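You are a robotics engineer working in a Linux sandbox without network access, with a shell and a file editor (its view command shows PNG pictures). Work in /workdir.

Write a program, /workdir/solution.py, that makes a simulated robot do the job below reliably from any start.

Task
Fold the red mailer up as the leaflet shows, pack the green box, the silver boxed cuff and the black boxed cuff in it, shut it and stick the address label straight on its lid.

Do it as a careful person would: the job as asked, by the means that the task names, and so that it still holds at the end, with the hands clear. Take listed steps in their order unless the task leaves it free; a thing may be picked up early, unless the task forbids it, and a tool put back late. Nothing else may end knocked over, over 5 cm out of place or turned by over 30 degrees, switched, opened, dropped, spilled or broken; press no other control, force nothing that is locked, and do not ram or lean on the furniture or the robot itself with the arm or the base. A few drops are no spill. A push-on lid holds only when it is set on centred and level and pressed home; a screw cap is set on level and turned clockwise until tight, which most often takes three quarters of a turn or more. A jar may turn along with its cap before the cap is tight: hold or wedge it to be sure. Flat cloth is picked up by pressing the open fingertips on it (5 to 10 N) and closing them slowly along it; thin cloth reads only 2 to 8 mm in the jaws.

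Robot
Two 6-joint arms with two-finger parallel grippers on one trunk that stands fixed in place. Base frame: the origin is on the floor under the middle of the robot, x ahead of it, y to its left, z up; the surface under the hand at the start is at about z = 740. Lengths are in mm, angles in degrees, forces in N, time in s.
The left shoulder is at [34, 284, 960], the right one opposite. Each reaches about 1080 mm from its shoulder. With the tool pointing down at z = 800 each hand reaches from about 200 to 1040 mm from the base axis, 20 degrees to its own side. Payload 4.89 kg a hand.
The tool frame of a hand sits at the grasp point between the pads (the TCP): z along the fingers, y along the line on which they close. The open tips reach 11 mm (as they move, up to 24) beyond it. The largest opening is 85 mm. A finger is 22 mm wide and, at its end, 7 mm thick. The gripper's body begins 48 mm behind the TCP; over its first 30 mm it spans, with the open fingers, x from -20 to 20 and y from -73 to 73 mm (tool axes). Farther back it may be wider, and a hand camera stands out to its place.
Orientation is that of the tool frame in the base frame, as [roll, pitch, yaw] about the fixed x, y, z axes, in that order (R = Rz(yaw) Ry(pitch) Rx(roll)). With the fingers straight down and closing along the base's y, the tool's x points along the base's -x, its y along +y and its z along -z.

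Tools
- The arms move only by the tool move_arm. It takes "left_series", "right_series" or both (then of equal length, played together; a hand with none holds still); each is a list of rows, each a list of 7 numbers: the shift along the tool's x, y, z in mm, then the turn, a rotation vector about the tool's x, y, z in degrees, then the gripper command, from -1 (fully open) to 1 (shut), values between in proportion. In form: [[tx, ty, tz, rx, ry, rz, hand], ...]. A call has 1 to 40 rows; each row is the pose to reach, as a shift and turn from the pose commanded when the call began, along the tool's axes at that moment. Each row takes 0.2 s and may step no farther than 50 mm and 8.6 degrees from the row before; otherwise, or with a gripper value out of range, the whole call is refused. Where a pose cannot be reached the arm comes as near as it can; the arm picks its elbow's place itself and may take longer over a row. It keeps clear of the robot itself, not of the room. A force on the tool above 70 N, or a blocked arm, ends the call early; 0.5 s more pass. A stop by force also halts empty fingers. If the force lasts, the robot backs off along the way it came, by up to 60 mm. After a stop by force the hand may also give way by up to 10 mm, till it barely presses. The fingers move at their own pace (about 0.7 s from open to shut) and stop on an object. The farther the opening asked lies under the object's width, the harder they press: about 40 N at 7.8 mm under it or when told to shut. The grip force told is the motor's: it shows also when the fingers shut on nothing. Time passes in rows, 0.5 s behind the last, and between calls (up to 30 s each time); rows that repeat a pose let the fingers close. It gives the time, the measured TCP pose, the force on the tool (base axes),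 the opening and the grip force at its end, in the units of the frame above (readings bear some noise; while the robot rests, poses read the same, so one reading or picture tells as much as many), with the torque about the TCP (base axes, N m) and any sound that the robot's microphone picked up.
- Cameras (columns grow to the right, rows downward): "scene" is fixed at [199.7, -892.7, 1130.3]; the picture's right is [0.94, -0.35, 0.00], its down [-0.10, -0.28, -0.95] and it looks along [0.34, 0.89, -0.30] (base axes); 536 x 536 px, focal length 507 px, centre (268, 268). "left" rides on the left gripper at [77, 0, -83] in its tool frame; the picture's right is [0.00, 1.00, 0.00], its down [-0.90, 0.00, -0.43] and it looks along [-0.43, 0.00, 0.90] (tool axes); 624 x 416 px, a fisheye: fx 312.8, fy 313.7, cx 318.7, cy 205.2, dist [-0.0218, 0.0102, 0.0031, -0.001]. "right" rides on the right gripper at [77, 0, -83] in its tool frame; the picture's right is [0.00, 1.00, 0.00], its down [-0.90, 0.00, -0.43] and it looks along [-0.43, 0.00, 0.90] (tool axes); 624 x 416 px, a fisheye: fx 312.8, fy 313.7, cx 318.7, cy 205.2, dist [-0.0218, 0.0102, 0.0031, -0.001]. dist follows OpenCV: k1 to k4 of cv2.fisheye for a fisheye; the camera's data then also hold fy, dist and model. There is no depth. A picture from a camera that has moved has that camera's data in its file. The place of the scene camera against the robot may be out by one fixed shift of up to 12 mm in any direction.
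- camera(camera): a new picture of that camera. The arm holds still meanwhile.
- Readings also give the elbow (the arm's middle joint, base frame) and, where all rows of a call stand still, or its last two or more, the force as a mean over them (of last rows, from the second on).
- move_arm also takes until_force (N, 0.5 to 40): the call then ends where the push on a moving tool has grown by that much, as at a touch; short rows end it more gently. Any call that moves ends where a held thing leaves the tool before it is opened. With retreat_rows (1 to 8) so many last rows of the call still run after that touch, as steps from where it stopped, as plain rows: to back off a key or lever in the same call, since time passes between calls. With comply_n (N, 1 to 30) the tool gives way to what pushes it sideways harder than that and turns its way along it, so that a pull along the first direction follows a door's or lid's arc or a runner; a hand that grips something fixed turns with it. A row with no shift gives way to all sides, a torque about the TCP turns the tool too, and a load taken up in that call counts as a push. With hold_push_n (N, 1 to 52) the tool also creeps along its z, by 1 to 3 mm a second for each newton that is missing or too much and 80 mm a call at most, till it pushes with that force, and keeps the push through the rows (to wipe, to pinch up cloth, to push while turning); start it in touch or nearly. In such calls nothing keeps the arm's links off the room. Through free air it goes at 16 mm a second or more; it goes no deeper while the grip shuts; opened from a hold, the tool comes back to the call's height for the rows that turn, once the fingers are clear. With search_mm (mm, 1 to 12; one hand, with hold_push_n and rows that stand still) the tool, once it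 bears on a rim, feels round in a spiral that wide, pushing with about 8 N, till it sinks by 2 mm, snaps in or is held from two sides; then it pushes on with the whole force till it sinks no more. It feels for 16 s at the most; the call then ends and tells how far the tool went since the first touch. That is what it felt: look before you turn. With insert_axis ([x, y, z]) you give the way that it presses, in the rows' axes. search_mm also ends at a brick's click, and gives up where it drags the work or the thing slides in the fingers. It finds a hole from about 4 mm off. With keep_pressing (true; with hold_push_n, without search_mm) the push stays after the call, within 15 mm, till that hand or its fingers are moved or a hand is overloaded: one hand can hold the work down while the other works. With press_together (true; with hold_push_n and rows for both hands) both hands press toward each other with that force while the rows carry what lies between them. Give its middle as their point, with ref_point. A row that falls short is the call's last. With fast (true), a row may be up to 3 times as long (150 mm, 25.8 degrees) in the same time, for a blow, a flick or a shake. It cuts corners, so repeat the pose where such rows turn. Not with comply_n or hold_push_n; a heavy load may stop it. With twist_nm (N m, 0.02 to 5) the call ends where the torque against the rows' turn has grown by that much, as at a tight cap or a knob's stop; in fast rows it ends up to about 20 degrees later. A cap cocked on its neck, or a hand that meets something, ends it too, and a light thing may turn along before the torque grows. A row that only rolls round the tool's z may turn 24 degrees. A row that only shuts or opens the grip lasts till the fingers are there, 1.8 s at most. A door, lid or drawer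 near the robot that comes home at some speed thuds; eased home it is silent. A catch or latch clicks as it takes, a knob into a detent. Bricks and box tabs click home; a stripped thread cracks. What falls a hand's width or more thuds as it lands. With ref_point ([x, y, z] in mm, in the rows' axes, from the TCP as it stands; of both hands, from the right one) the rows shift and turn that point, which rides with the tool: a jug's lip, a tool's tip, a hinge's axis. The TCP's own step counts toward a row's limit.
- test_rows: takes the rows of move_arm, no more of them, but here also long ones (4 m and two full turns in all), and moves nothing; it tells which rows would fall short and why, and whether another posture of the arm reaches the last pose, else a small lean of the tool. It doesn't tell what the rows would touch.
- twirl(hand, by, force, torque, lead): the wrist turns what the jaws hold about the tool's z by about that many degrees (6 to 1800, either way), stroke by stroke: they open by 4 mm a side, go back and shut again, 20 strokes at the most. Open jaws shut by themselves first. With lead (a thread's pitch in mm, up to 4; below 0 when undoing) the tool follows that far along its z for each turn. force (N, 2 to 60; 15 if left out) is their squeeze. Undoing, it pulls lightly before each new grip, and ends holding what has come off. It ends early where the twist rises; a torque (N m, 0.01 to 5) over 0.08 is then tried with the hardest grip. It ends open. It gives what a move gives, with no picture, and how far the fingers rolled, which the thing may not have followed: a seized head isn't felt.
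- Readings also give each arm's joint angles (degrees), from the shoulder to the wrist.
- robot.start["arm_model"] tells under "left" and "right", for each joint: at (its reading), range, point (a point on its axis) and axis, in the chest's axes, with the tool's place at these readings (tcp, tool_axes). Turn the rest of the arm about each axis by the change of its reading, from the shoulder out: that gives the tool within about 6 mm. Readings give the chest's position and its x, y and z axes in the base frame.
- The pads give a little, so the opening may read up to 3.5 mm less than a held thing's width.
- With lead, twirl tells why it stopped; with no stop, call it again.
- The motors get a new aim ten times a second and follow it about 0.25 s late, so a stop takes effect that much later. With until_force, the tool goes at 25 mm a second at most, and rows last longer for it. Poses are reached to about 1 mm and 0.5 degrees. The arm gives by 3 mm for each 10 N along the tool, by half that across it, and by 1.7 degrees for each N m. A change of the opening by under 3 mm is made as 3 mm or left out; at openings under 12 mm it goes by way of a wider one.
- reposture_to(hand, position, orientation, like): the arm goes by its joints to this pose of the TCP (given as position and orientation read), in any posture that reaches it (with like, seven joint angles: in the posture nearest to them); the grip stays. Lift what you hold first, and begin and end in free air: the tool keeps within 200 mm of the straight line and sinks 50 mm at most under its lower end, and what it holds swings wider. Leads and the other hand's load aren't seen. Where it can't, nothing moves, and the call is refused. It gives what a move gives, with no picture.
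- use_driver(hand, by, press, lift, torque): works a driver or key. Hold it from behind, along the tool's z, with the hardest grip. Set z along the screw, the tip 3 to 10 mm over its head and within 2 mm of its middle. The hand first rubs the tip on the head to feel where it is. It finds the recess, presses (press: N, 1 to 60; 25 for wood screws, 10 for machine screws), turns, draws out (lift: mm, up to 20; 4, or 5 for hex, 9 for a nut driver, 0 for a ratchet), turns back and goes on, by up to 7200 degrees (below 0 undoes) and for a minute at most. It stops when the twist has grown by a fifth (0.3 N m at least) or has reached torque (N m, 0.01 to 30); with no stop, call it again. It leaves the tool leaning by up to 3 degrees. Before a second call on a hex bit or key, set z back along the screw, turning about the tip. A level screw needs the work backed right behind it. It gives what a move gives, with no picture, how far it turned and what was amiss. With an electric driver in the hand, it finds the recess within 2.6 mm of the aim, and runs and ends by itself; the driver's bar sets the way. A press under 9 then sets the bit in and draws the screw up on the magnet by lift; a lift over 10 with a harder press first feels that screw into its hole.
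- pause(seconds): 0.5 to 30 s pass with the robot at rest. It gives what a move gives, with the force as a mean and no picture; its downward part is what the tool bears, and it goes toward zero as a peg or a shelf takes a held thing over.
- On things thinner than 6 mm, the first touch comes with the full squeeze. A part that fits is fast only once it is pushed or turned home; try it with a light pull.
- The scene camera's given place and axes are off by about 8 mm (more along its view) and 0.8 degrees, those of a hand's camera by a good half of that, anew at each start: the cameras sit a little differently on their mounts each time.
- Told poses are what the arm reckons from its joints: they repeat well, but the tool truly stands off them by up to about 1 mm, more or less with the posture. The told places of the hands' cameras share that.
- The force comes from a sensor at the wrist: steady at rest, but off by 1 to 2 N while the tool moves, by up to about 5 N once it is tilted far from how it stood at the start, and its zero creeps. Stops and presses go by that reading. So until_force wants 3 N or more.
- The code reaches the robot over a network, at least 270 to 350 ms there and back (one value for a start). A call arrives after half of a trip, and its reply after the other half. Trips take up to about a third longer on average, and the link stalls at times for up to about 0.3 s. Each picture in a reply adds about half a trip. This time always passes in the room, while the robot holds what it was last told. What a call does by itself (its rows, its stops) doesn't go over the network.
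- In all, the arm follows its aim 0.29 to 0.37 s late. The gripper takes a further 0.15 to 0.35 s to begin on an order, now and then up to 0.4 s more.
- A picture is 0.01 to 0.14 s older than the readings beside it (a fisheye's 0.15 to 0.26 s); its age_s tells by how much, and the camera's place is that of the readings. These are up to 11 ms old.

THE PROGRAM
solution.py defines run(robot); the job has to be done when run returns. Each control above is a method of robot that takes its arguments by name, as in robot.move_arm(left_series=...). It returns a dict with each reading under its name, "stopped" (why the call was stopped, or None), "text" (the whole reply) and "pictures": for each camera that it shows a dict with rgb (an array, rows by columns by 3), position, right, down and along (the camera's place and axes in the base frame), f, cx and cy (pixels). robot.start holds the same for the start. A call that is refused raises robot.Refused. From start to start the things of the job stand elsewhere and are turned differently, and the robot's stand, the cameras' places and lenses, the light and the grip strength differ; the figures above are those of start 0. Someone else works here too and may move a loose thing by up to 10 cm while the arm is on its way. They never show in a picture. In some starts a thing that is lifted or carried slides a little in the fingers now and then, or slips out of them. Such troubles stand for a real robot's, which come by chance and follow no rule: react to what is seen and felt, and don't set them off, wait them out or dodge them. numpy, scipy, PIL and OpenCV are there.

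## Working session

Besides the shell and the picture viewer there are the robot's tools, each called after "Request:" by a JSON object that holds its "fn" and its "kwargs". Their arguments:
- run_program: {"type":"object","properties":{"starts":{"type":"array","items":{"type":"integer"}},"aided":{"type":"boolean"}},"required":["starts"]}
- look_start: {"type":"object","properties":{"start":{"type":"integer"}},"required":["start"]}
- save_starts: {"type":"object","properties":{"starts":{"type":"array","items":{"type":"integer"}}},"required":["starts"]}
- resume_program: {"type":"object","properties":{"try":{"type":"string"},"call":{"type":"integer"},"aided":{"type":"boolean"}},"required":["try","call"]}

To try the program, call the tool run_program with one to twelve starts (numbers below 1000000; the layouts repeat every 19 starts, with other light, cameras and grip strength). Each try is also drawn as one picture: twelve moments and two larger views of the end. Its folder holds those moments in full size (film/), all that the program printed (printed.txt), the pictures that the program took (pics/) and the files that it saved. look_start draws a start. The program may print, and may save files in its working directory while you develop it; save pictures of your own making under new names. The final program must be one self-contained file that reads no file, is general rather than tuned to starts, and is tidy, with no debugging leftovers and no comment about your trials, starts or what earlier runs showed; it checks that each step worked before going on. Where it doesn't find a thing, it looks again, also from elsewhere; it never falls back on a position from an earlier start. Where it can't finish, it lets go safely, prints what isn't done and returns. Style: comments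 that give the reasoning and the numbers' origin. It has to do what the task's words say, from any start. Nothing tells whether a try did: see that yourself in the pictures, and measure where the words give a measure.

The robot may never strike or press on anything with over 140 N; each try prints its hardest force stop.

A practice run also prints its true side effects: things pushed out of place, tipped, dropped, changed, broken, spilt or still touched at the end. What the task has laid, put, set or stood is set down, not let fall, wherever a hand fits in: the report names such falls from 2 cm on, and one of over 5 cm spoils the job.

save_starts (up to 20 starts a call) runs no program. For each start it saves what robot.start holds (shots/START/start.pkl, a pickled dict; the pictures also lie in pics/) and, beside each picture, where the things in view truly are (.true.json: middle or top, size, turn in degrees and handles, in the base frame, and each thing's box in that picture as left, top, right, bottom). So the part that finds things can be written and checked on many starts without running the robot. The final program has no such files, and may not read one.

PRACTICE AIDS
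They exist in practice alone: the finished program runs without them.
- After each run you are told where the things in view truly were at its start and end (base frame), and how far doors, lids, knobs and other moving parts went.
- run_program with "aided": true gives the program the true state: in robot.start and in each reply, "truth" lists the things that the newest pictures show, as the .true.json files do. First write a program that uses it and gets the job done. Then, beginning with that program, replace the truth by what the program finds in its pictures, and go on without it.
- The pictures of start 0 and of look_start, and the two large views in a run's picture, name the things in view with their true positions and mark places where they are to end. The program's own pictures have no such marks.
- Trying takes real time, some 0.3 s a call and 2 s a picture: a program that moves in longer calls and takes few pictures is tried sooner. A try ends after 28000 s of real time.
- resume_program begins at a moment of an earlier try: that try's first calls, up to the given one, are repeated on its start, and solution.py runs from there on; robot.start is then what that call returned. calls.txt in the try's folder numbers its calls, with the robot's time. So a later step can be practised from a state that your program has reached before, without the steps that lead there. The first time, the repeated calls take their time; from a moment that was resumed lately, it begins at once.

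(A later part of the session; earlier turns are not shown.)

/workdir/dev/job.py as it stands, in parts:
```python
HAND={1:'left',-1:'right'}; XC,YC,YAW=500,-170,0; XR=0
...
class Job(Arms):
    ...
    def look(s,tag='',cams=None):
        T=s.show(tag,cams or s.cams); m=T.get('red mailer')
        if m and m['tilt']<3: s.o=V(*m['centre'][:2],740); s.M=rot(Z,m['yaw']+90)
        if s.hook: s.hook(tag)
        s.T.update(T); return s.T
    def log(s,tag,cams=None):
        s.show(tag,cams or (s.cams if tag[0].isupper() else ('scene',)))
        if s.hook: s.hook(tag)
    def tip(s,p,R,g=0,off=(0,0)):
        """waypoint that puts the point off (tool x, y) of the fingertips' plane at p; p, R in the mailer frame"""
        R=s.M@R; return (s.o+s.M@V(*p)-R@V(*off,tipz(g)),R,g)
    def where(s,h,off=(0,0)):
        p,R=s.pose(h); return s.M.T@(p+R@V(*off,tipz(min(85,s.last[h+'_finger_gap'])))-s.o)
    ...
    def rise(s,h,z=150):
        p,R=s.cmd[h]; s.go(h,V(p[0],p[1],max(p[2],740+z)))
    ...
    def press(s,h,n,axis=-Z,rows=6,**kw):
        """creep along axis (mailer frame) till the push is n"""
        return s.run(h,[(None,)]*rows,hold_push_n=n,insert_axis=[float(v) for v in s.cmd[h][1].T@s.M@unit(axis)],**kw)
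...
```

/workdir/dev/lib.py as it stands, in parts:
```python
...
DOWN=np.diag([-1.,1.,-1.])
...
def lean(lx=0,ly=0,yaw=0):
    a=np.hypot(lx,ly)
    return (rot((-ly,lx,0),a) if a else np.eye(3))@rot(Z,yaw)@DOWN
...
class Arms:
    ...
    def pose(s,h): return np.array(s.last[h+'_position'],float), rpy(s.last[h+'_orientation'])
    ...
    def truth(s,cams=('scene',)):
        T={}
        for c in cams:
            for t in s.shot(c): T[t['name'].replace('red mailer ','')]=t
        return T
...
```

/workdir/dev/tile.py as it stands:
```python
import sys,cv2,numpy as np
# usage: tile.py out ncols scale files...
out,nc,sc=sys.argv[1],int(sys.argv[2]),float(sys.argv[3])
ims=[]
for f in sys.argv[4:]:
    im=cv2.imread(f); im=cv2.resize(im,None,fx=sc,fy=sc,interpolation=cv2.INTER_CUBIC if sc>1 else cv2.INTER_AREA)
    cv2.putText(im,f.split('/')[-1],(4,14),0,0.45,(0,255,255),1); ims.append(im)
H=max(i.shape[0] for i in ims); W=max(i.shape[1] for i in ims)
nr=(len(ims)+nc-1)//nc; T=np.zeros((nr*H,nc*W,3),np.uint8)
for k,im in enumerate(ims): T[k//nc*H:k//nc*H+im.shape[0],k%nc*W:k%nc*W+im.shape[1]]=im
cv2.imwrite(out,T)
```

```bash
cd /workdir; grep -A42 -m1 "^two " runs/069_start14/log.txt | cut -c1-200; grep -B3 -A1 CLICK runs/069_start*/log.txt | cut -c1-220 | head -60; python - <<'E'
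import json
for i,l in enumerate(open('runs/069_start14/truth.jsonl')):
    t=json.loads(l)
    if 425<t['time_s']<457: print(i,t['tag'],t['cam'],t['time_s'])
E
ls runs/069_start14/pics | head -8; grep -E " 4(29|33)\.[0-9] s" runs/069_start14/calls.txt
```

```text
two 429.2 | ([503.0, -171.0, 741.0], -90.0, 0) bw=86 fw=92 lbe=86 lfe=88 rbe=90 rfe=90 riw=20 rlw=4 row=90 rwt=44 | F [-6.6  4.6 30.8] [-0.4 -1.9  0.7]
  t=432.7 right n=11 err=[0.5 0.9 1.1] F=[ 0.4 -1.2  1.3] gap=24.4/1  stopped in row 11 (right hand): the held thing left the tool; the comm 
   go on from 10
  t=433.9 right n=1 err=[ 0.5 -0.1  0.6] F=[0.1 1.1 1.2] gap=24.1/1   
rolled 433.9 | ([503.0, -171.0, 741.0], -90.0, 0) bw=86 fw=91 lbe=86 lfe=88 rbe=90 rfe=90 riw=90 rlw=4 row=89 rwt=75 | F [-6.7  4.7 30.9] [0.1 1.1 1.2]
  t=436.1 right n=1 err=[0.3 0.4 0.1] F=[-0.9  1.6 -0.3] gap=19.1/0   
  t=438.6 right n=8 err=[ 0.  -0.1  0. ] F=[0.9 0.2 1.5] gap=19.1/1   
g19 438.6 | ([503.0, -171.0, 741.0], -90.0, 0) bw=86 fw=91 lbe=86 lfe=88 rbe=90 rfe=90 riw=98 rlw=4 row=89 rwt=73 | F [-6.3  4.7 30.9] [0.9 0.2 1.5]
  t=440.9 right n=1 err=[ 0.   1.2 -0.1] F=[0.4 4.1 0.6] gap=14.9/2   
  t=443.4 right n=8 err=[0.3 0.7 0.3] F=[ 0.3  2.6 -1.1] gap=14.5/2   
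g14 443.4 | ([503.0, -171.0, 741.0], -90.0, 0) bw=86 fw=91 lbe=86 lfe=88 rbe=90 rfe=90 riw=103 rlw=4 row=90 rwt=71 | F [-4.9  3.2 31.1] [ 0.3  2.6 -1.1]
  t=445.6 right n=1 err=[ 0.1 -0.1  0.3] F=[ 0.5 -2.9  4. ] gap=9.2/44   
  t=448.2 right n=8 err=[ 0.  -0.4  0.1] F=[-0.1 -1.2  0.3] gap=9.2/44   
g0 448.2 | ([503.0, -171.0, 741.0], -90.0, 0) bw=86 fw=91 lbe=86 lfe=88 rbe=90 rfe=90 riw=112 rlw=4 row=90 rwt=68 | F [-5.6  0.4 29.8] [-0.1 -1.2  0.3]
  t=450.4 right n=2 err=[-0.3 -0.2  0.6] F=[-0.5  0.   0.1] gap=39.9/0   
open 450.4 | ([503.0, -171.0, 741.0], -90.0, 0) bw=86 fw=91 lbe=86 lfe=88 rbe=90 rfe=90 riw=98 rlw=4 row=89 rwt=64 | F [-5.7  0.7 30.2] [-0.5  0.   0.1]
  t=452.1 right n=1 err=[0.2 0.  0.2] F=[-0.7  0.2  0.6] gap=39.9/1   
  t=454.6 right n=8 err=[ 1.4  1.1 -7.4] F=[-9.7  0.5 44. ] gap=39.9/2 ['hold_push_n', 'insert_axis']  
pressed 454.6 | ([503.0, -171.0, 741.0], -90.0, 0) bw=86 fw=91 lbe=86 lfe=88 rbe=90 rfe=90 riw=75 row=89 rwt=90 | F [-3.7 -0.5 28.7] [-9.7  0.5 44. ]
  t=456.8 right n=3 err=[-1.1 -1.6 -4.7] F=[ 0.5 -1.1 -0.9] gap=39.9/0   
   resync [-1.1 -1.6 -4.7]
side 456.8 | ([503.0, -171.0, 741.0], -90.0, 0) bw=86 fw=91 lbe=86 lfe=88 rbe=85 rfe=88 riw=66 rlw=4 row=51 rwt=48 | F [-5.1  0.8 29.9] [ 0.5 -1.1 -0.9]
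  t=460.2 left n=5 err=[-1.1  3.5 -5.2] F=[ 0.2 -0.7 -0.4] gap=0.0/35   
   resync [-1.1  3.5 -5.2]
  t=461.5 right n=2 err=[1.  0.6 0. ] F=[ 0.5 -1.2 -0.6] gap=39.9/0   
  t=464.9 left n=12 err=[ 0.5  0.3 -0.7] F=[-0.2 -1.3 -0.3] gap=0.0/35   
  t=464.9 right n=12 err=[1.3 0.6 0.4] F=[ 0.1 -0.7 -0.1] gap=0.0/35   
ready 464.9 | ([503.0, -171.0, 741.0], -90.0, 0) lbe=86 lfe=88 rbe=85 rfe=88 riw=66 rlw=4 row=51 rwt=48 | F [-0.2 -1.3 -0.3] [ 0.1 -0.7 -0.1]
  t=467.3 left n=1 err=[ 0.7  0.2 -0.6] F=[-0.1 -1.2 -0.3] gap=0.0/36   
  t=468.5 right n=1 err=[1.3 0.7 0.4] F=[ 0.3 -1.  -0.2] gap=0.0/35   
  t=471.8 left n=12 err=[ 0.6 -0.3 -0.3] F=[-0.1 -0.7 -0.5] gap=0.0/36   
  t=471.8 right n=12 err=[0.1 0.5 0.3] F=[ 0.  -1.1 -0.8] gap=0.0/35   
  t=473.6 right n=4 err=[-0.1  0.8  0.3] F=[ 0.2 -0.2  0.1] gap=0.0/35   
  t=475.4 right n=1 err=[ 0.   0.7 10.2] F=[0.4 0.1 0.6] gap=0.0/34 ['until_force'] stopped in row 1 (right hand): the force on the tool changed by as muc 
  t=477.5 right n=6 err=[ 0.1  0.  -0.7] F=[-6.6 -0.8 30.2] gap=0.0/33 ['hold_push_n', 'keep_pressing', 'insert_axis']  
held 477.5 | ([503.0, -171.0, 741.0], -90.0, 0) bw=86 fw=91 lfe=88 l=-18 rbe=85 rfe=88 riw=66 rlw=4 row=51 rwt=48 | F [ 0.3 -0.7 -0.3] [-6.6 -0.8 30.2]
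  t=480.9 left n=5 err=[ 0.5 -1.  -0.4] F=[-0.1 -0.7  0.1] gap=77.5/0   
  t=482.5 left n=1 err=[ 0.6 -1.3  5.8] F=[-0.4 -1.   0.2] gap=77.9/0 ['until_force'] stopped in row 1 (left hand): the force on the tool changed by as much 
  t=483.9 left n=2 err=[-0.5  0.1 -0.3] F=[0.1 0.  0.4] gap=77.9/1   
  t=485.0 left n=1 err=[-0.2  0.7  0. ] F=[ 0.  -0.5 -0.6] gap=77.5/0   
  t=486.2 left n=1 err=[-0.1  0.5 -0.3] F=[ 0.2 -0.1  0.5] gap=77.9/1   
  t=487.3 left n=1 err=[-0.4  0.2 -0.1] F=[-0.1 -0.6 -0.5] gap=77.5/0   
  t=488.5 left n=1 err=[ 0.   0.5 -0.2] F=[0.4 0.2 0.6] gap=77.9/0   
runs/069_start0/log.txt-  t=457.2 right n=2 err=[-0.3  0.5  0.5] F=[ 0.2 -0.1  0.2] gap=40.0/0   
runs/069_start0/log.txt-open 457.2 | ([503.0, -171.0, 741.0], -90.0, 0) bw=86 fw=91 lbe=87 lfe=88 rbe=90 rfe=90 riw=101 row=90 rwt=79 | F [-5.3  2.7 30.7] [ 0.2 -0.1  0.2]
runs/069_start0/log.txt-  t=458.9 right n=1 err=[0.2 0.3 0.2] F=[0.6 0.2 0.6] gap=40.0/0   
runs/069_start0/log.txt:  t=461.5 right n=8 err=[ 0.8  0.4 -8.2] F=[-10.6   1.5  44.8] gap=40.0/0 ['hold_push_n', 'insert_axis']  CLICK
runs/069_start0/log.txt-pressed 461.5 | ([503.0, -171.0, 741.0], -90.0, 0) bw=88 fw=91 lbe=87 lfe=88 rbe=90 rfe=90 riw=85 row=90 rwt=95 | F [-3.4  1.5 28.9] [-10.6   1.5  44.8]
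--
runs/069_start0/log.txt-  t=542.3 left n=2 err=[-0.5  0.3 -1.6] F=[-0.5 -0.9  0.8] gap=40.5/0   
runs/069_start0/log.txt-open 542.3 | ([503.0, -171.0, 741.0], -90.0, 0) fw=91 lbe=90 lfe=90 liw=102 low=90 lwt=77 rbe=90 riw=86 row=90 rwt=94 | F [-0.5 -0.9  0.8] [-3.9 -1.3 30.2]
runs/069_start0/log.txt-  t=544.0 left n=1 err=[-0.4  0.2 -1.8] F=[-0.6 -0.1  0.3] gap=40.5/0   
runs/069_start0/log.txt:  t=546.6 left n=8 err=[ 0.3 -1.7 -8.1] F=[-8.2  5.4 46. ] gap=40.5/0 ['hold_push_n', 'insert_axis']  CLICK
runs/069_start0/log.txt-pressed 546.6 | ([503.0, -171.0, 741.0], -90.0, 0) fw=91 lbe=90 lfe=90 liw=86 low=90 lwt=94 rbe=90 riw=86 row=90 rwt=94 | F [-8.2  5.4 46. ] [-1.9 -1.4 28.4]
--
runs/069_start14/log.txt-open 535.8 | ([504.0, -172.0, 741.0], -90.0, 0) bw=86 fw=91 lbe=90 lfe=90 liw=102 low=90 lwt=77 rbe=85 rfe=88 riw=66 row=51 | F [ 0.  -1.1 -0.2] [-6.2 -0.4 28.8]
runs/069_start14/log.txt-  t=538.3 left n=1 err=[-1.3 -0.1 -1.9] F=[ 0.3 -1.2 -0.4] gap=40.3/0   
runs/069_start14/log.txt-   resync [-1.3 -0.1 -1.9]
runs/069_start14/log.txt:  t=540.8 left n=8 err=[ 1.4 -2.4 -6.7] F=[-4.9  1.7 39.7] gap=40.3/0 ['hold_push_n', 'insert_axis']  CLICK
runs/069_start14/log.txt-pressed 540.8 | ([504.0, -172.0, 741.0], -90.0, 0) bw=88 fw=91 lbe=90 lfe=90 liw=86 low=90 lwt=94 rbe=85 rfe=88 riw=66 row=51 | F [-4.9  1.7 39.7] [-6.1 -0.7 31.2]
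--
runs/069_start9/log.txt-  t=429.9 right n=2 err=[-0.5  0.2  0.3] F=[ 0.3  0.  -0.9] gap=40.5/0   
runs/069_start9/log.txt-open 429.9 | ([504.0, -175.0, 741.0], -89.0, 0) bw=85 fw=90 lbe=90 lfe=88 rbe=90 rfe=90 riw=103 row=90 rwt=76 | F [-4.3  2.7 28.7] [ 0.3  0.  -0.9]
runs/069_start9/log.txt-  t=431.5 right n=1 err=[-0.2 -0.2  0.4] F=[ 0.4  0.  -0.3] gap=40.5/0   
runs/069_start9/log.txt:  t=434.0 right n=8 err=[ 1.   0.4 -8.1] F=[-9.1 -0.3 46.6] gap=40.5/0 ['hold_push_n', 'insert_axis']  CLICK
runs/069_start9/log.txt-pressed 434.0 | ([504.0, -175.0, 741.0], -89.0, 0) bw=88 fw=90 lbe=90 lfe=88 rbe=90 rfe=90 riw=85 row=90 rwt=95 | F [-3.7  1.2 29.3] [-9.1 -0.3 46.6]
--
runs/069_start9/log.txt-  t=511.8 left n=2 err=[ 1.1 -0.2  1.3] F=[-0.5 -0.3 -0.7] gap=40.5/0   
runs/069_start9/log.txt-open 511.8 | ([504.0, -175.0, 741.0], -89.0, 0) bw=88 fw=90 lbe=90 lfe=90 liw=101 low=90 lwt=79 riw=86 row=90 rwt=94 | F [-0.5 -0.3 -0.7] [-4.5  0.8 31.2]
runs/069_start9/log.txt-  t=513.4 left n=1 err=[ 1.  -0.3 -0.7] F=[ 0.4  0.3 -0.5] gap=40.5/0   
runs/069_start9/log.txt:  t=515.9 left n=8 err=[ 1.  -1.9 -8. ] F=[-11.    3.7  44. ] gap=40.5/0 ['hold_push_n', 'insert_axis']  CLICK
runs/069_start9/log.txt-pressed 515.9 | ([504.0, -175.0, 741.0], -89.0, 0) bw=89 fw=90 lbe=90 lfe=90 liw=86 low=90 lwt=94 riw=86 row=90 rwt=94 | F [-11.    3.7  44. ] [-2.7  0.2 29.9]
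99 75 scene 425.2
100 105 scene 427.0
101 two scene 429.2
102 rolled scene 433.9
103 g19 scene 438.6
104 g14 scene 443.4
105 g0 scene 448.2
106 open scene 450.4
107 pressed scene 454.6
108 side scene 456.8
109 side left 456.8
110 side right 456.8
000_left.json
000_left.png
000_right.json
000_right.png
000_scene.json
000_scene.png
001_scene.json
001_scene.png
262 429.2 s move_arm
263 429.6 s camera
265 433.9 s move_arm
```

```bash
cd /workdir; cat > tmp/x.py <<'E'
def run(robot):
    s=Job(robot); s.look('Start'); sd=-1; h=HAND[sd]; log=s.log
    s.run(h,[s.tip((XR,sd*112,24),DOWN,40),(None,)]); log('Open')
    r=s.run(h,[s.tip((XR,sd*112,5),DOWN,40)],until_force=8); log('Touch'); print(s.where(h))
    r=s.press(h,30,rows=6); log('Pressed'); print(r['text'][-200:], s.where(h))
    p,R=s.cmd[h]; P=p-R[:,2]*48
    for a in (3,6,9,12):
        Q=s.M@lean(0,-sd*a); r=s.run(h,[(P+Q[:,2]*48,Q)],turn=1.5); log(f'Tilt {a}'); print('click' in r['text'])
        if 'click' in r['text']: break
    s.run(h,[(s.pose(h)[0]+Z*3,s.M@DOWN)]); s.rise(h,130); log('Up')
E
cat dev/lib.py dev/job.py tmp/x.py > solution.py
```

```text
(no output)
```

Request:
{"fn": "resume_program", "kwargs": {"try": "069_start14", "call": 265, "aided": true}}

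```text
start 14: the program ran to its end; ended at 453 s after 18 calls; force stops 0; side effects: po mailer is still touched; picture: runs/070_start14/film.png
truly, at the start (base frame, mm): red mailer middle [434.0, 114.0, 741.0], turned -101.0 degrees; green box middle [336.0, 371.0, 751.0], turned -71.0 degrees; red mailer inside top [438.0, 113.0, 743.0], turned -101.0 degrees; boxed cuff middle [572.0, -170.0, 774.0], turned 127.0 degrees; boxed cuff middle [528.0, -321.0, 774.0], turned -136.0 degrees; address label middle [628.0, 382.0, 815.0], turned -79.0 degrees; label feeder middle [660.0, 388.0, 777.0], turned -79.0 degrees; red mailer left inner wall middle [480.0, 347.0, 741.0], turned to 0.0 degrees (shut 90.0, open 0.0); red mailer left wall top middle [472.0, 306.0, 741.0], turned to 0.0 degrees (shut 90.0, open 0.0); red mailer left outer wall middle [464.0, 264.0, 741.0], turned to -0.0 degrees (shut 90.0, open 0.0); red mailer left back ear middle [564.0, 231.0, 741.0], turned to 0.0 degrees (shut 90.0, open 0.0); red mailer right back ear middle [509.0, -44.0, 741.0], turned to 0.0 degrees (shut 90.0, open 0.0); red mailer right lid wing middle [614.0, -57.0, 741.0], turned to 0.0 degrees (shut 90.0, open 0.0); red mailer right inner wall middle [387.0, -120.0, 741.0], turned to 0.0 degrees (shut 90.0, open 0.0); red mailer right wall top middle [395.0, -78.0, 741.0], turned to 0.0 degrees (shut 90.0, open 0.0); red mailer left lid wing middle [666.0, 202.0, 741.0], turned to 0.0 degrees (shut 90.0, open 0.0)
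truly, at the end (base frame, mm): red mailer middle [503.0, -171.0, 741.0], turned -90.0 degrees; green box middle [336.0, 371.0, 751.0], turned -71.0 degrees; red mailer inside top [507.0, -171.0, 743.0], turned -90.0 degrees; boxed cuff middle [690.0, -630.0, 774.0], turned 180.0 degrees; boxed cuff middle [540.0, -631.0, 774.0], turned 180.0 degrees; address label middle [628.0, 382.0, 815.0], turned -79.0 degrees; red mailer right wall top middle [504.0, -303.0, 821.0], turned to 47.5 degrees (shut 90.0, open 0.0); red mailer right inner wall middle [504.0, -262.0, 817.0], turned to 66.9 degrees (shut 90.0, open 0.0); red mailer left front ear middle [467.0, -61.0, 779.0], turned to 87.6 degrees (shut 90.0, open 0.0); red mailer left back ear middle [541.0, -59.0, 782.0], turned to 86.2 degrees (shut 90.0, open 0.0); red mailer front wall middle [437.0, -172.0, 781.0], turned to 90.9 degrees (shut 90.0, open 0.0); red mailer right outer wall middle [504.0, -295.0, 780.0], turned to 75.5 degrees (shut 90.0, open 0.0); red mailer back wall middle [572.0, -171.0, 781.0], turned to 86.3 degrees (shut 90.0, open 0.0); red mailer right lid wing middle [597.0, -303.0, 882.0], turned to 3.8 degrees (shut 90.0, open 0.0); red mailer right back ear middle [542.0, -282.0, 782.0], turned to 88.2 degrees (shut 90.0, open 0.0); red mailer right front ear middle [468.0, -282.0, 779.0], turned to 89.1 degrees (shut 90.0, open 0.0)
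truly, parts that move: red mailer left inner wall turns from 90 (shut) to 0 (open) degrees: 0 at the start, 0 to 0 on the way, -0 at the end; red mailer left wall top turns from 90 (shut) to 0 (open) degrees: 0 at the start, 0 to 0.2 on the way, 0.2 at the end; red mailer left outer wall turns from 90 (shut) to 0 (open) degrees: -0 at the start, -0 to 0.6 on the way, 0 at the end; red mailer left back ear turns from 90 (shut) to 0 (open) degrees: 0 at the start, -41.2 to 163.5 on the way, 86.2 at the end; red mailer right back ear turns from 90 (shut) to 0 (open) degrees: 0 at the start, -78.8 to 161.3 on the way, 88.2 at the end; red mailer right lid wing turns from 90 (shut) to 0 (open) degrees: 0 at the start, -12.6 to 77.7 on the way, 3.8 at the end; red mailer right inner wall turns from 90 (shut) to 0 (open) degrees: 0 at the start, 0 to 103.2 on the way, 66.9 at the end; red mailer right wall top turns from 90 (shut) to 0 (open) degrees: 0 at the start, 0 to 82.2 on the way, 47.5 at the end
Start 433.9 | ([503.0, -171.0, 741.0], -90.0, 0) bw=86 fw=91 lbe=86 lfe=88 rbe=90 rfe=90 riw=90 row=89 rwt=75 | F [-6.7  4.7 30.9] [0.1 1.1 1.2]
Open 436.3 | ([503.0, -171.0, 741.0], -90.0, 0) bw=86 fw=91 lbe=86 lfe=88 rbe=90 rfe=90 riw=92 row=89 rwt=75 | F [-6.6  4.3 30.7] [0.4 0.4 0.4]
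Touch 438.7 | ([503.0, -171.0, 741.0], -90.0, 0) bw=86 fw=91 lbe=86 lfe=88 rbe=90 rfe=90 riw=87 row=89 rwt=81 | F [-5.9  4.5 30.4] [0.7 0.3 0.6]
[  -0.2 -111.5   12.3]
Pressed 441.3 | ([503.0, -171.0, 741.0], -90.0, 0) bw=86 fw=91 lbe=86 lfe=88 rbe=90 rfe=90 riw=87 row=89 rwt=82 | F [-5.   3.6 29.6] [-4.1  0.3 30.8]
212.2, -412.0, 1356.9]
right joints allow a turn about the tool's z of: [170.0, -170.0]
chest position: [-1.2, 0.4, 960.1]
chest axes: [[1.0, 0.0, 0.0012], [0.0, 1.0, -0.0005], [-0.0012, 0.0005, 1.0]] [   0.5 -111.3   11.2]
Tilt 3 443.3 | ([503.0, -171.0, 741.0], -90.0, 0) bw=86 fw=91 lbe=86 lfe=88 rbe=90 rfe=90 riw=88 row=90 rwt=81 | F [-5.   3.7 29.8] [-4.   6.2 30.9]
False
Tilt 6 445.8 | ([503.0, -171.0, 741.0], -90.0, 0) bw=86 fw=91 lbe=86 lfe=88 rbe=91 rfe=90 riw=91 row=90 rwt=78 | F [-5.3  3.  30.1] [-3.2  8.6 33.8]
False
Tilt 9 447.5 | ([503.0, -171.0, 741.0], -90.0, 0) bw=86 fw=91 lbe=86 lfe=88 rbe=91 rfe=91 riw=97 row=90 rwt=74 | F [-4.5  2.4 28.8] [-3.5 11.8 28.8]
False
Tilt 12 449.3 | ([503.0, -171.0, 741.0], -90.0, 0) bw=86 fw=91 lbe=86 lfe=88 rbe=92 rfe=92 riw=103 row=90 rwt=71 | F [-5.1  2.4 30. ] [-0.4  9.5 32.1]
False
Up 452.7 | ([503.0, -171.0, 741.0], -90.0, 0) bw=86 fw=91 lbe=86 lfe=88 rbe=90 rfe=90 riw=103 rlw=4 row=90 rwt=71 | F [-4.9  3.  30.2] [ 0.3  0.1 -0.3]
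```

```bash
cd /workdir; cut -c1-200 runs/070_start14/log.txt; ls runs/070_start14/pics | tail -30 | tr '\n' ' '
```

```text
Start 433.9 | ([503.0, -171.0, 741.0], -90.0, 0) bw=86 fw=91 lbe=86 lfe=88 rbe=90 rfe=90 riw=90 row=89 rwt=75 | F [-6.7  4.7 30.9] [0.1 1.1 1.2]
  t=436.3 right n=2 err=[-0.7  0.3 -0.5] F=[0.4 0.4 0.4] gap=39.9/0   
Open 436.3 | ([503.0, -171.0, 741.0], -90.0, 0) bw=86 fw=91 lbe=86 lfe=88 rbe=90 rfe=90 riw=92 row=89 rwt=75 | F [-6.6  4.3 30.7] [0.4 0.4 0.4]
  t=438.7 right n=1 err=[-0.3  0.5  7.3] F=[0.7 0.3 0.6] gap=39.9/0 ['until_force'] stopped in row 1 (right hand): the force on the tool changed by as muc 
Touch 438.7 | ([503.0, -171.0, 741.0], -90.0, 0) bw=86 fw=91 lbe=86 lfe=88 rbe=90 rfe=90 riw=87 row=89 rwt=81 | F [-5.9  4.5 30.4] [0.7 0.3 0.6]
  t=441.3 right n=6 err=[ 0.6  0.2 -1.1] F=[-4.1  0.3 30.8] gap=39.9/0 ['hold_push_n', 'insert_axis']  
Pressed 441.3 | ([503.0, -171.0, 741.0], -90.0, 0) bw=86 fw=91 lbe=86 lfe=88 rbe=90 rfe=90 riw=87 row=89 rwt=82 | F [-5.   3.6 29.6] [-4.1  0.3 30.8]
  t=443.3 right n=3 err=[-0.4  1.8  9.4] F=[-4.   6.2 30.9] gap=41.6/8   
Tilt 3 443.3 | ([503.0, -171.0, 741.0], -90.0, 0) bw=86 fw=91 lbe=86 lfe=88 rbe=90 rfe=90 riw=88 row=90 rwt=81 | F [-5.   3.7 29.8] [-4.   6.2 30.9]
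  t=445.8 right n=2 err=[-0.5  3.8  9.5] F=[-3.2  8.6 33.8] gap=43.2/13   
Tilt 6 445.8 | ([503.0, -171.0, 741.0], -90.0, 0) bw=86 fw=91 lbe=86 lfe=88 rbe=91 rfe=90 riw=91 row=90 rwt=78 | F [-5.3  3.  30.1] [-3.2  8.6 33.8]
  t=447.5 right n=2 err=[-0.1  4.3  9.9] F=[-3.5 11.8 28.8] gap=43.6/14   
Tilt 9 447.5 | ([503.0, -171.0, 741.0], -90.0, 0) bw=86 fw=91 lbe=86 lfe=88 rbe=91 rfe=91 riw=97 row=90 rwt=74 | F [-4.5  2.4 28.8] [-3.5 11.8 28.8]
  t=449.3 right n=2 err=[ 0.2  4.6 10. ] F=[-0.4  9.5 32.1] gap=43.6/14   
Tilt 12 449.3 | ([503.0, -171.0, 741.0], -90.0, 0) bw=86 fw=91 lbe=86 lfe=88 rbe=92 rfe=92 riw=103 row=90 rwt=71 | F [-5.1  2.4 30. ] [-0.4  9.5 32.1]
  t=451.1 right n=2 err=[-1.  -0.9 -2.2] F=[ 0.  -0.9 -0.1] gap=40.3/0   
   resync [-1.  -0.9 -2.2]
  t=452.7 right n=3 err=[-0.2 -0.6 -0.2] F=[ 0.3  0.1 -0.3] gap=40.3/0   
Up 452.7 | ([503.0, -171.0, 741.0], -90.0, 0) bw=86 fw=91 lbe=86 lfe=88 rbe=90 rfe=90 riw=103 rlw=4 row=90 rwt=71 | F [-4.9  3.  30.2] [ 0.3  0.1 -0.3]
307_scene.json 307_scene.png 309_scene.json 309_scene.png 311_scene.json 311_scene.png 313_scene.json 313_scene.png 315_scene.json 315_scene.png 317_scene.json 317_scene.png 319_scene.json 319_scene.png 321_scene.json 321_scene.png 324_scene.json 324_scene.png 
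```

```bash
cd /workdir; cat > tmp/x.py <<'E'
def run(robot):
    s=Job(robot); s.look('Start'); sd=-1; h=HAND[sd]; log=s.log; g=34
    s.run(h,[s.tip((XR,sd*112,24),DOWN,g)])
    r=s.run(h,[s.tip((XR,sd*112,5),DOWN,g)],until_force=6); log('Touch'); print(s.where(h))
    for a in (7,12,16,20):
        p,R=s.cmd[h]; P=p-R[:,2]*48; Q=s.M@lean(0,-sd*a)
        r=s.run(h,[(P+Q[:,2]*48,Q),(None,)],turn=1.5,hold_push_n=8,insert_axis=[float(v) for v in R.T@-Z]); log(f'Tilt {a}'); print('click' in r['text'],s.where(h,(0,0)),r[h+'_finger_gap'])
        if a<14: continue
        r=s.press(h,45,rows=8); log('Pressed'); print('click' in r['text'])
        if 'click' in r['text']: break
    s.run(h,[(s.pose(h)[0]+Z*3,s.M@DOWN)]); s.rise(h,130); log('Up')
E
cat dev/lib.py dev/job.py tmp/x.py > solution.py
```

```text
(no output)
```

Request:
{"fn": "resume_program", "kwargs": {"try": "069_start14", "call": 265, "aided": true}}

```text
start 14: the program ran to its end; ended at 452 s after 15 calls; force stops 0; side effects: po mailer is still touched; picture: runs/071_start14/film.png
truly, at the start (base frame, mm): red mailer middle [434.0, 114.0, 741.0], turned -101.0 degrees; green box middle [336.0, 371.0, 751.0], turned -71.0 degrees; red mailer inside top [438.0, 113.0, 743.0], turned -101.0 degrees; boxed cuff middle [572.0, -170.0, 774.0], turned 127.0 degrees; boxed cuff middle [528.0, -321.0, 774.0], turned -136.0 degrees; address label middle [628.0, 382.0, 815.0], turned -79.0 degrees; label feeder middle [660.0, 388.0, 777.0], turned -79.0 degrees; red mailer left inner wall middle [480.0, 347.0, 741.0], turned to 0.0 degrees (shut 90.0, open 0.0); red mailer left wall top middle [472.0, 306.0, 741.0], turned to 0.0 degrees (shut 90.0, open 0.0); red mailer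 left outer wall middle [464.0, 264.0, 741.0], turned to -0.0 degrees (shut 90.0, open 0.0); red mailer left back ear middle [564.0, 231.0, 741.0], turned to 0.0 degrees (shut 90.0, open 0.0); red mailer right back ear middle [509.0, -44.0, 741.0], turned to 0.0 degrees (shut 90.0, open 0.0); red mailer right lid wing middle [614.0, -57.0, 741.0], turned to 0.0 degrees (shut 90.0, open 0.0); red mailer right inner wall middle [387.0, -120.0, 741.0], turned to 0.0 degrees (shut 90.0, open 0.0); red mailer right wall top middle [395.0, -78.0, 741.0], turned to 0.0 degrees (shut 90.0, open 0.0); red mailer left lid wing middle [666.0, 202.0, 741.0], turned to 0.0 degrees (shut 90.0, open 0.0)
truly, at the end (base frame, mm): red mailer middle [504.0, -176.0, 741.0], turned -90.0 degrees; green box middle [336.0, 371.0, 751.0], turned -71.0 degrees; red mailer inside top [508.0, -176.0, 743.0], turned -90.0 degrees; boxed cuff middle [690.0, -630.0, 774.0], turned 180.0 degrees; boxed cuff middle [540.0, -631.0, 774.0], turned 180.0 degrees; red mailer right wall top middle [504.0, -286.0, 820.0], turned to 94.7 degrees (shut 90.0, open 0.0); red mailer left front ear middle [468.0, -65.0, 779.0], turned to 87.6 degrees (shut 90.0, open 0.0); red mailer left back ear middle [542.0, -64.0, 781.0], turned to 86.1 degrees (shut 90.0, open 0.0); red mailer right outer wall middle [504.0, -289.0, 781.0], turned to 89.7 degrees (shut 90.0, open 0.0); red mailer right inner wall middle [504.0, -282.0, 781.0], turned to 84.7 degrees (shut 90.0, open 0.0); red mailer front wall middle [438.0, -176.0, 781.0], turned to 90.9 degrees (shut 90.0, open 0.0); red mailer back wall middle [572.0, -176.0, 781.0], turned to 87.7 degrees (shut 90.0, open 0.0); red mailer right lid wing middle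 [594.0, -308.0, 882.0], turned to 3.8 degrees (shut 90.0, open 0.0); red mailer right front ear middle [468.0, -286.0, 779.0], turned to 89.6 degrees (shut 90.0, open 0.0); red mailer left outer wall middle [504.0, -23.0, 741.0], turned to 0.0 degrees (shut 90.0, open 0.0); red mailer left wall top middle [504.0, 20.0, 742.0], turned to 0.2 degrees (shut 90.0, open 0.0)
truly, parts that move: red mailer left inner wall turns from 90 (shut) to 0 (open) degrees: 0 at the start, 0 to 0 on the way, 0 at the end; red mailer left wall top turns from 90 (shut) to 0 (open) degrees: 0 at the start, 0 to 0.2 on the way, 0.2 at the end; red mailer left outer wall turns from 90 (shut) to 0 (open) degrees: -0 at the start, -0 to -0 on the way, 0 at the end; red mailer left back ear turns from 90 (shut) to 0 (open) degrees: 0 at the start, 0 to 86.2 on the way, 86.1 at the end; red mailer right back ear turns from 90 (shut) to 0 (open) degrees: 0 at the start, 0 to 0 on the way, 0 at the end; red mailer right lid wing turns from 90 (shut) to 0 (open) degrees: 0 at the start, 0 to 3.8 on the way, 3.8 at the end; red mailer right inner wall turns from 90 (shut) to 0 (open) degrees: 0 at the start, 0 to 107.7 on the way, 84.7 at the end; red mailer right wall top turns from 90 (shut) to 0 (open) degrees: 0 at the start, 0 to 94.9 on the way, 94.7 at the end
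Start 433.9 | ([503.0, -171.0, 741.0], -90.0, 0) bw=86 fw=91 lbe=86 lfe=88 l=-18 riw=90 rlw=4 row=89 rwt=75 | F [-6.7  4.7 30.9] [0.1 1.1 1.2]
Touch 437.8 | ([503.0, -171.0, 741.0], -90.0, 0) bw=86 fw=91 lbe=86 lfe=88 l=-18 riw=95 row=89 rwt=76 | F [-6.3  4.5 29.7] [ 1.2 -0.2  1.2]
[  -0.8 -111.5   12.1]
Tilt 7 440.5 | ([503.0, -171.0, 741.0], -90.0, 0) bw=86 fw=91 lbe=86 lfe=88 l=-18 riw=105 rlw=4 row=90 rwt=70 | F [-6.   3.7 30.2] [-0.5  8.6  9.3]
False [  -0.1 -118.    13.5] 35.3
Tilt 12 442.8 | ([503.0, -171.0, 741.0], -90.0, 0) bw=86 fw=91 lbe=86 lfe=88 l=-18 riw=107 rlw=4 row=90 rwt=73 | F [-6.1  2.8 30.2] [-0.8  9.2  6.4]
False [  -0.2 -123.9   14.1] 35.6
Tilt 16 445.0 | ([503.0, -174.0, 741.0], -90.0, 0) bw=86 fw=91 lbe=86 lfe=88 l=-18 riw=105 rlw=4 row=90 rwt=75 | F [-2.9 -3.9 28.7] [-0.6 14.4  7. ]
False [  -0.4 -127.1   14.9] 36.0
Pressed 448.0 | ([503.0, -174.0, 741.0], -90.0, 0) bw=88 fw=91 lbe=86 lfe=88 l=-18 riw=85 rlw=4 row=90 rwt=95 | F [-4.  -4.2 29.8] [-7.3 13.6 44.5]
True
Up 451.6 | ([504.0, -176.0, 741.0], -90.0, 0) bw=88 fw=91 lbe=86 lfe=88 l=-18 riw=85 rlw=4 row=90 rwt=95 | F [-2.6 -4.5 29.3] [ 0.5 -0.9 -0.5]
```

```bash
cd /workdir; cat > dev/data.py <<'E'
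import json,glob,os,numpy as np
from cam import load
def shots(run):
    """camera calls of a try: dicts with tag, cam, truth, readings, file"""
    d=glob.glob(f'/workdir/runs/{run}')[0]; F=sorted(f for f in glob.glob(d+'/pics/*.png') if not os.path.basename(f).startswith('000_')); F.sort(key=lambda f:int(os.path.basename(f).split('_')[0]))
    L=[json.loads(l) for l in open(d+'/truth.jsonl')]
    assert len(F)==len(L),(len(F),len(L))
    for t,f in zip(L,F): t['file']=f; t['T']={k['name'].replace('red mailer ',''):k for k in t['truth']}
    return L
E
cd dev; python - <<'E'
from data import *
L=shots('069_start0')
last=None;o=[]
for i,t in enumerate(L):
    k=(t['tag'],t['time_s'])
    if k!=last: o.append(f"\n{i} {t['tag']} {t['time_s']}"[1:]+':'); last=k
    o[-1]+=t['cam'][0]
print(' | '.join(o))
E
```

```text
0 start 0.0:slr | 3 survey 3.8:slr | 6 survey 9.6:slr | 9 survey 16.7:slr | 12 survey 21.6:slr | 15 cuffs 25.4:lsr | 18 pick 29.3:r | 19 pick 33.7:r | 20 carry 41.4:r | 21 pick 54.4:r | 22 pick 58.6:r | 23 carry 66.5:r | 24 parked 76.3:slr | 27 rubbed 100.5:s | 28 pinched 121.6:slr | 31 squared 125.6:slr | 34 163 141.1:s | 35 over 144.5:s | 36 free 150.0:s | 37 back wall 156.8:slr | 40 pushed 170.3:slr | 43 rubbed 193.8:s | 44 pinched 210.0:s | 45 raised 215.7:s | 46 rests 221.8:s | 47 160 234.7:s | 48 over 237.8:s | 49 Front wall 240.9:slr | 52 ready 249.6:slr | 55 drag 255.0:slr | 58 ready 271.7:slr | 61 in 288.9:s | 62 90 292.4:s | 63 ear max 295.4:s | 64 ear rest 298.5:s | 65 in 302.6:s | 66 90 307.9:s | 67 ear max 311.0:s | 68 ear rest 314.2:s | 69 ready 321.5:slr | 72 in 339.6:s | 73 90 343.1:s | 74 ear max 346.3:s | 75 ear rest 349.4:s | 76 in 353.4:s | 77 90 358.7:s | 78 ear max 361.7:s | 79 ear rest 365.1:s | 80 Ears 365.1:slr | 83 front 371.5:sslr |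 87 pushed 382.4:s | 88 back 385.7:s | 89 true 385.7:slr | 92 held 399.0:slr | 95 rubbed 415.4:s | 96 under 419.7:s | 97 over 423.1:s | 98 free 427.2:s | 99 75 430.0:s | 100 105 431.9:s | 101 two 434.2:s | 102 rolled 437.9:s | 103 g19 442.9:s | 104 g14 449.9:s | 105 g0 454.8:s | 106 open 457.2:s | 107 pressed 461.5:s | 108 side 463.5:slr | 111 ready 472.6:slr | 114 held 485.7:slr | 117 rubbed 500.7:s | 118 under 505.2:s | 119 over 508.6:s | 120 free 512.5:s | 121 75 515.5:s | 122 105 517.4:s | 123 two 519.6:s | 124 rolled 524.9:s | 125 g19 529.8:s | 126 g14 534.9:s | 127 g0 539.7:s | 128 open 542.3:s | 129 pressed 546.6:s | 130 side 548.6:slr | 133 ready 557.7:slr | 136 green 562.0:l | 137 pick 564.3:l | 138 pick 567.5:l | 139 carry 574.9:l | 140 carried 578.3:slr | 143 green in 592.6:slr | 146 pick 598.6:r | 147 pick 601.4:r | 148 carry 609.0:r | 149 carried 612.3:slr | 152 cuff in 626.6:slr | 155 pick 633.2:r | 156 pick 636.0:r | 157 carry 643.5:r | 158 carried 647.5:slr | 161 cuff in 660.7:slr | 164 Packed 666.5:slr | 167 ready 672.3:slr | 170 drag 677.8:slr | 173 ready 694.0:slr | 176 held 709.2:slr | 179 max 721.3:s | 180 rest 724.5:s | 181 free 733.9:slr | 184 held 748.8:slr | 187 max 759.8:s | 188 rest 763.1:s | 189 wall held 770.1:s | 190 tuck max 782.0:s | 191 open 786.9:s | 192 tuck rest 788.9:slr | 195 tucked 792.7:slr | 198 above 802.8:s | 199 v105 805.0:s | 200 vee 806.8:s | 201 v40 809.9:s | 202 v63 812.6:s | 203 down 816.0:s | 204 shut 819.4:slr | 207 Closed 824.2:slr | 210 feeder 828.9:l | 211 feeder 833.4:l | 212 feeder 835.5:l | 213 peeled 854.2:s | 214 box 858.1:sr | 216 servo 868.7:r | 217 servo 870.6:r | 218 servo 872.3:r | 219 let go 888.8:s | 220 Labelled 960.7:slr
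```

```bash
cd /workdir/dev; python - <<'E'
from data import *
import subprocess
L=shots('069_start0')
subprocess.run(['python','tile.py','../tmp/a.png','3','1']+[L[i]['file'] for i in (3,4,5,69,70,71,133,134,135)])
E
```

```text
(no output)
```

View /workdir/tmp/a.png

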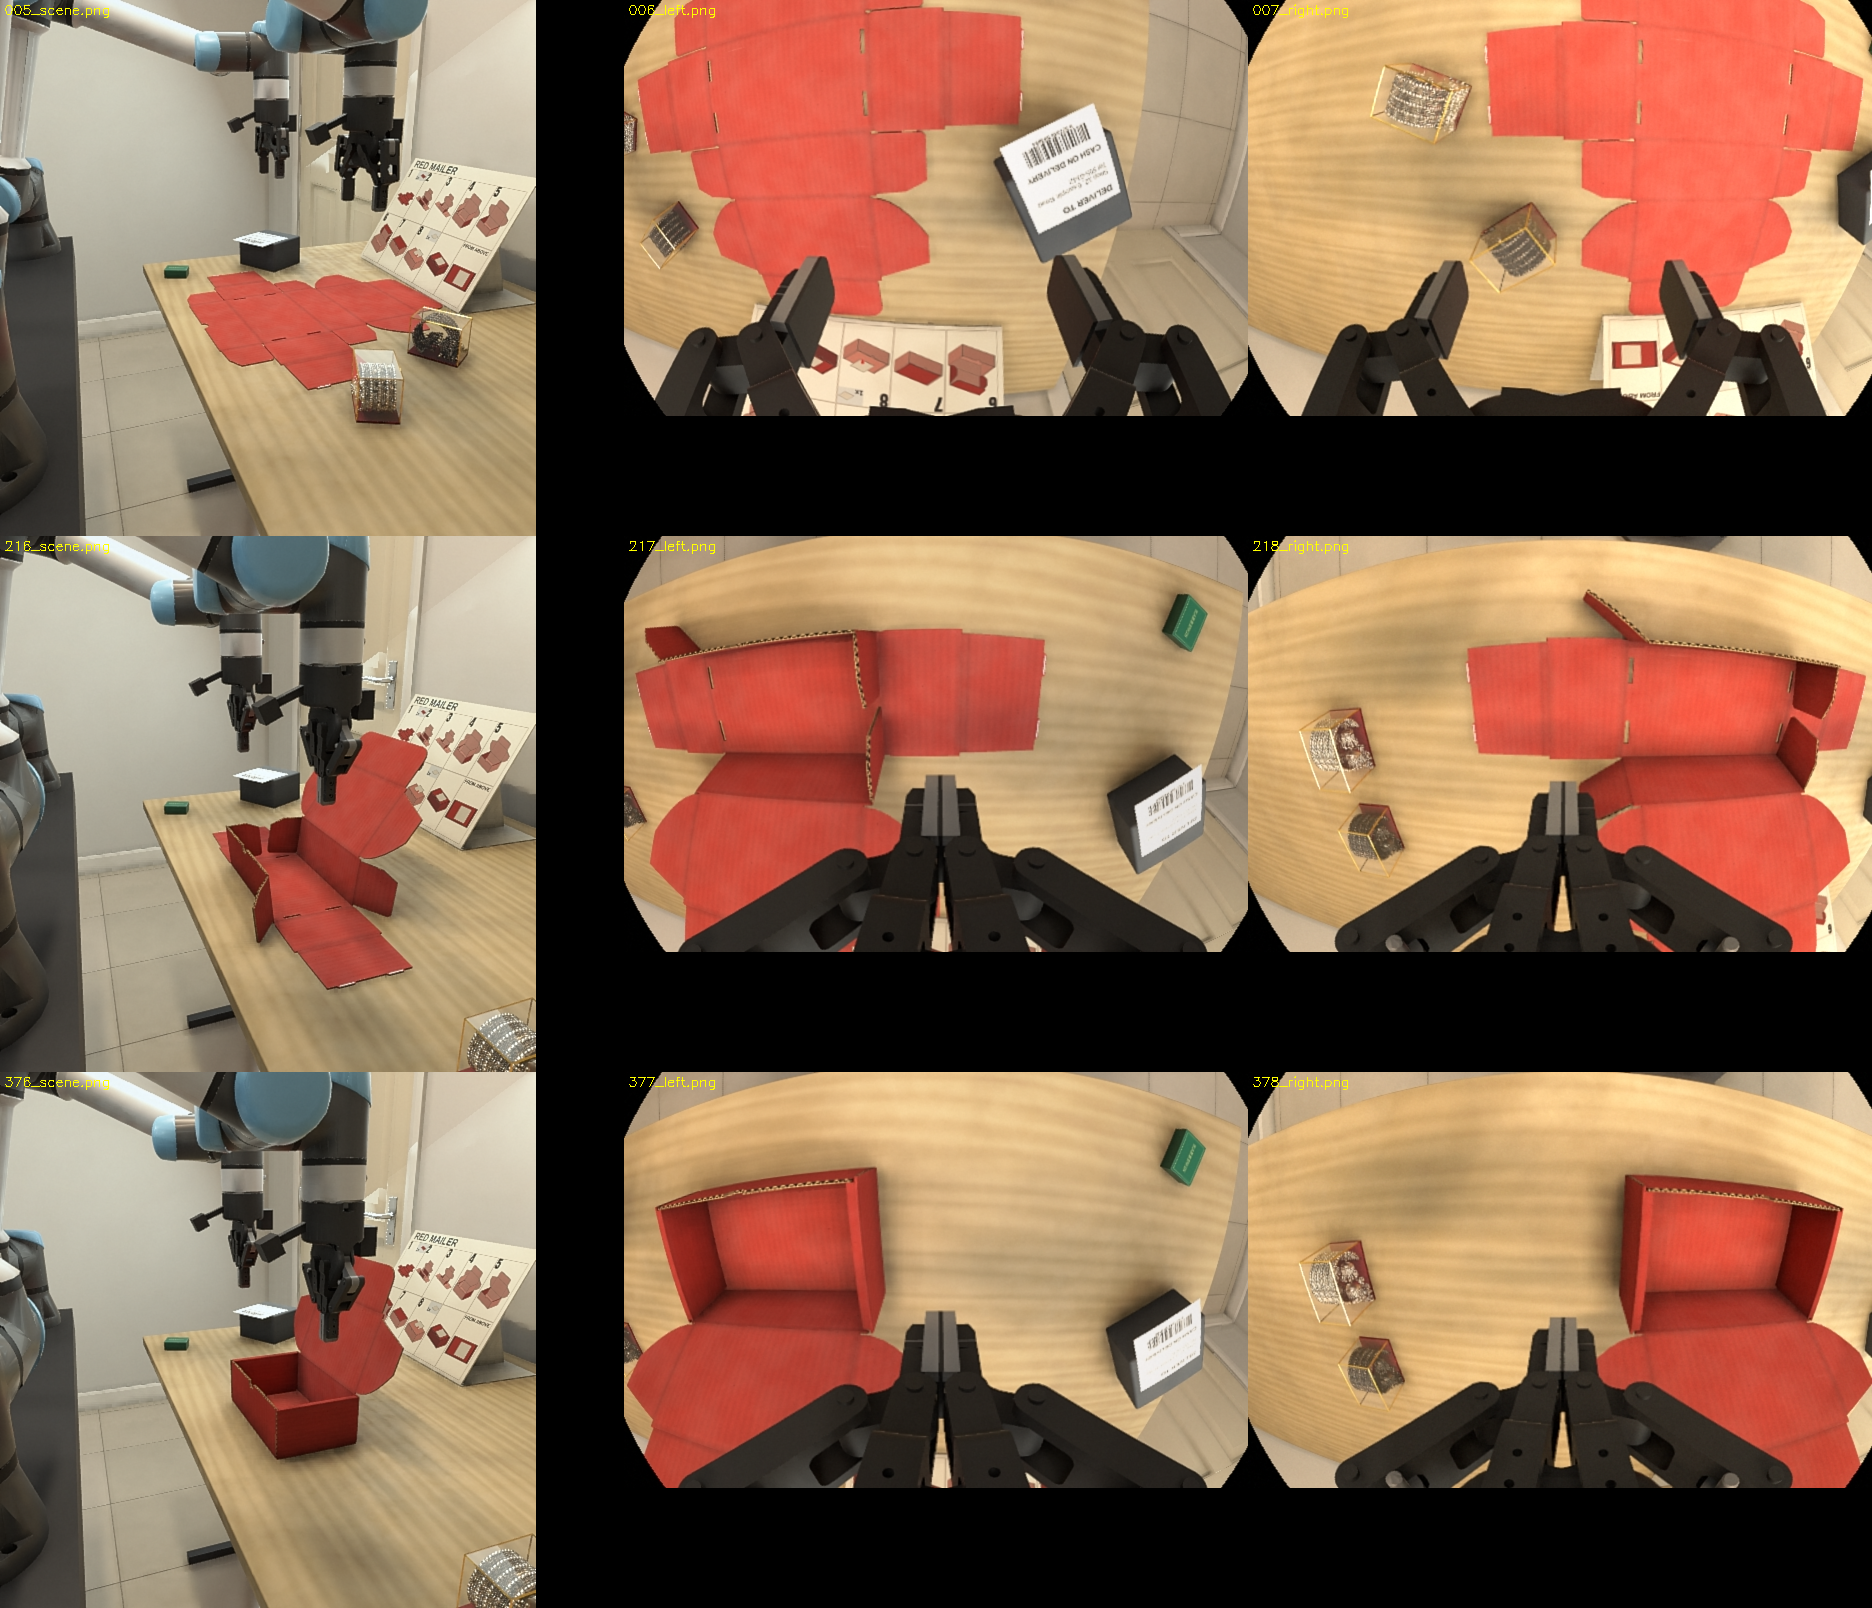

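```bash
cd /workdir/dev; python - <<'E'
from data import *
import subprocess,cv2
L=shots('069_start0')
subprocess.run(['python','tile.py','../tmp/a.png','3','.7']+[L[i]['file'] for i in (17,18,19,20,136,138,166,210,211,212,215,216)])
E
```

```text
(no output)
```

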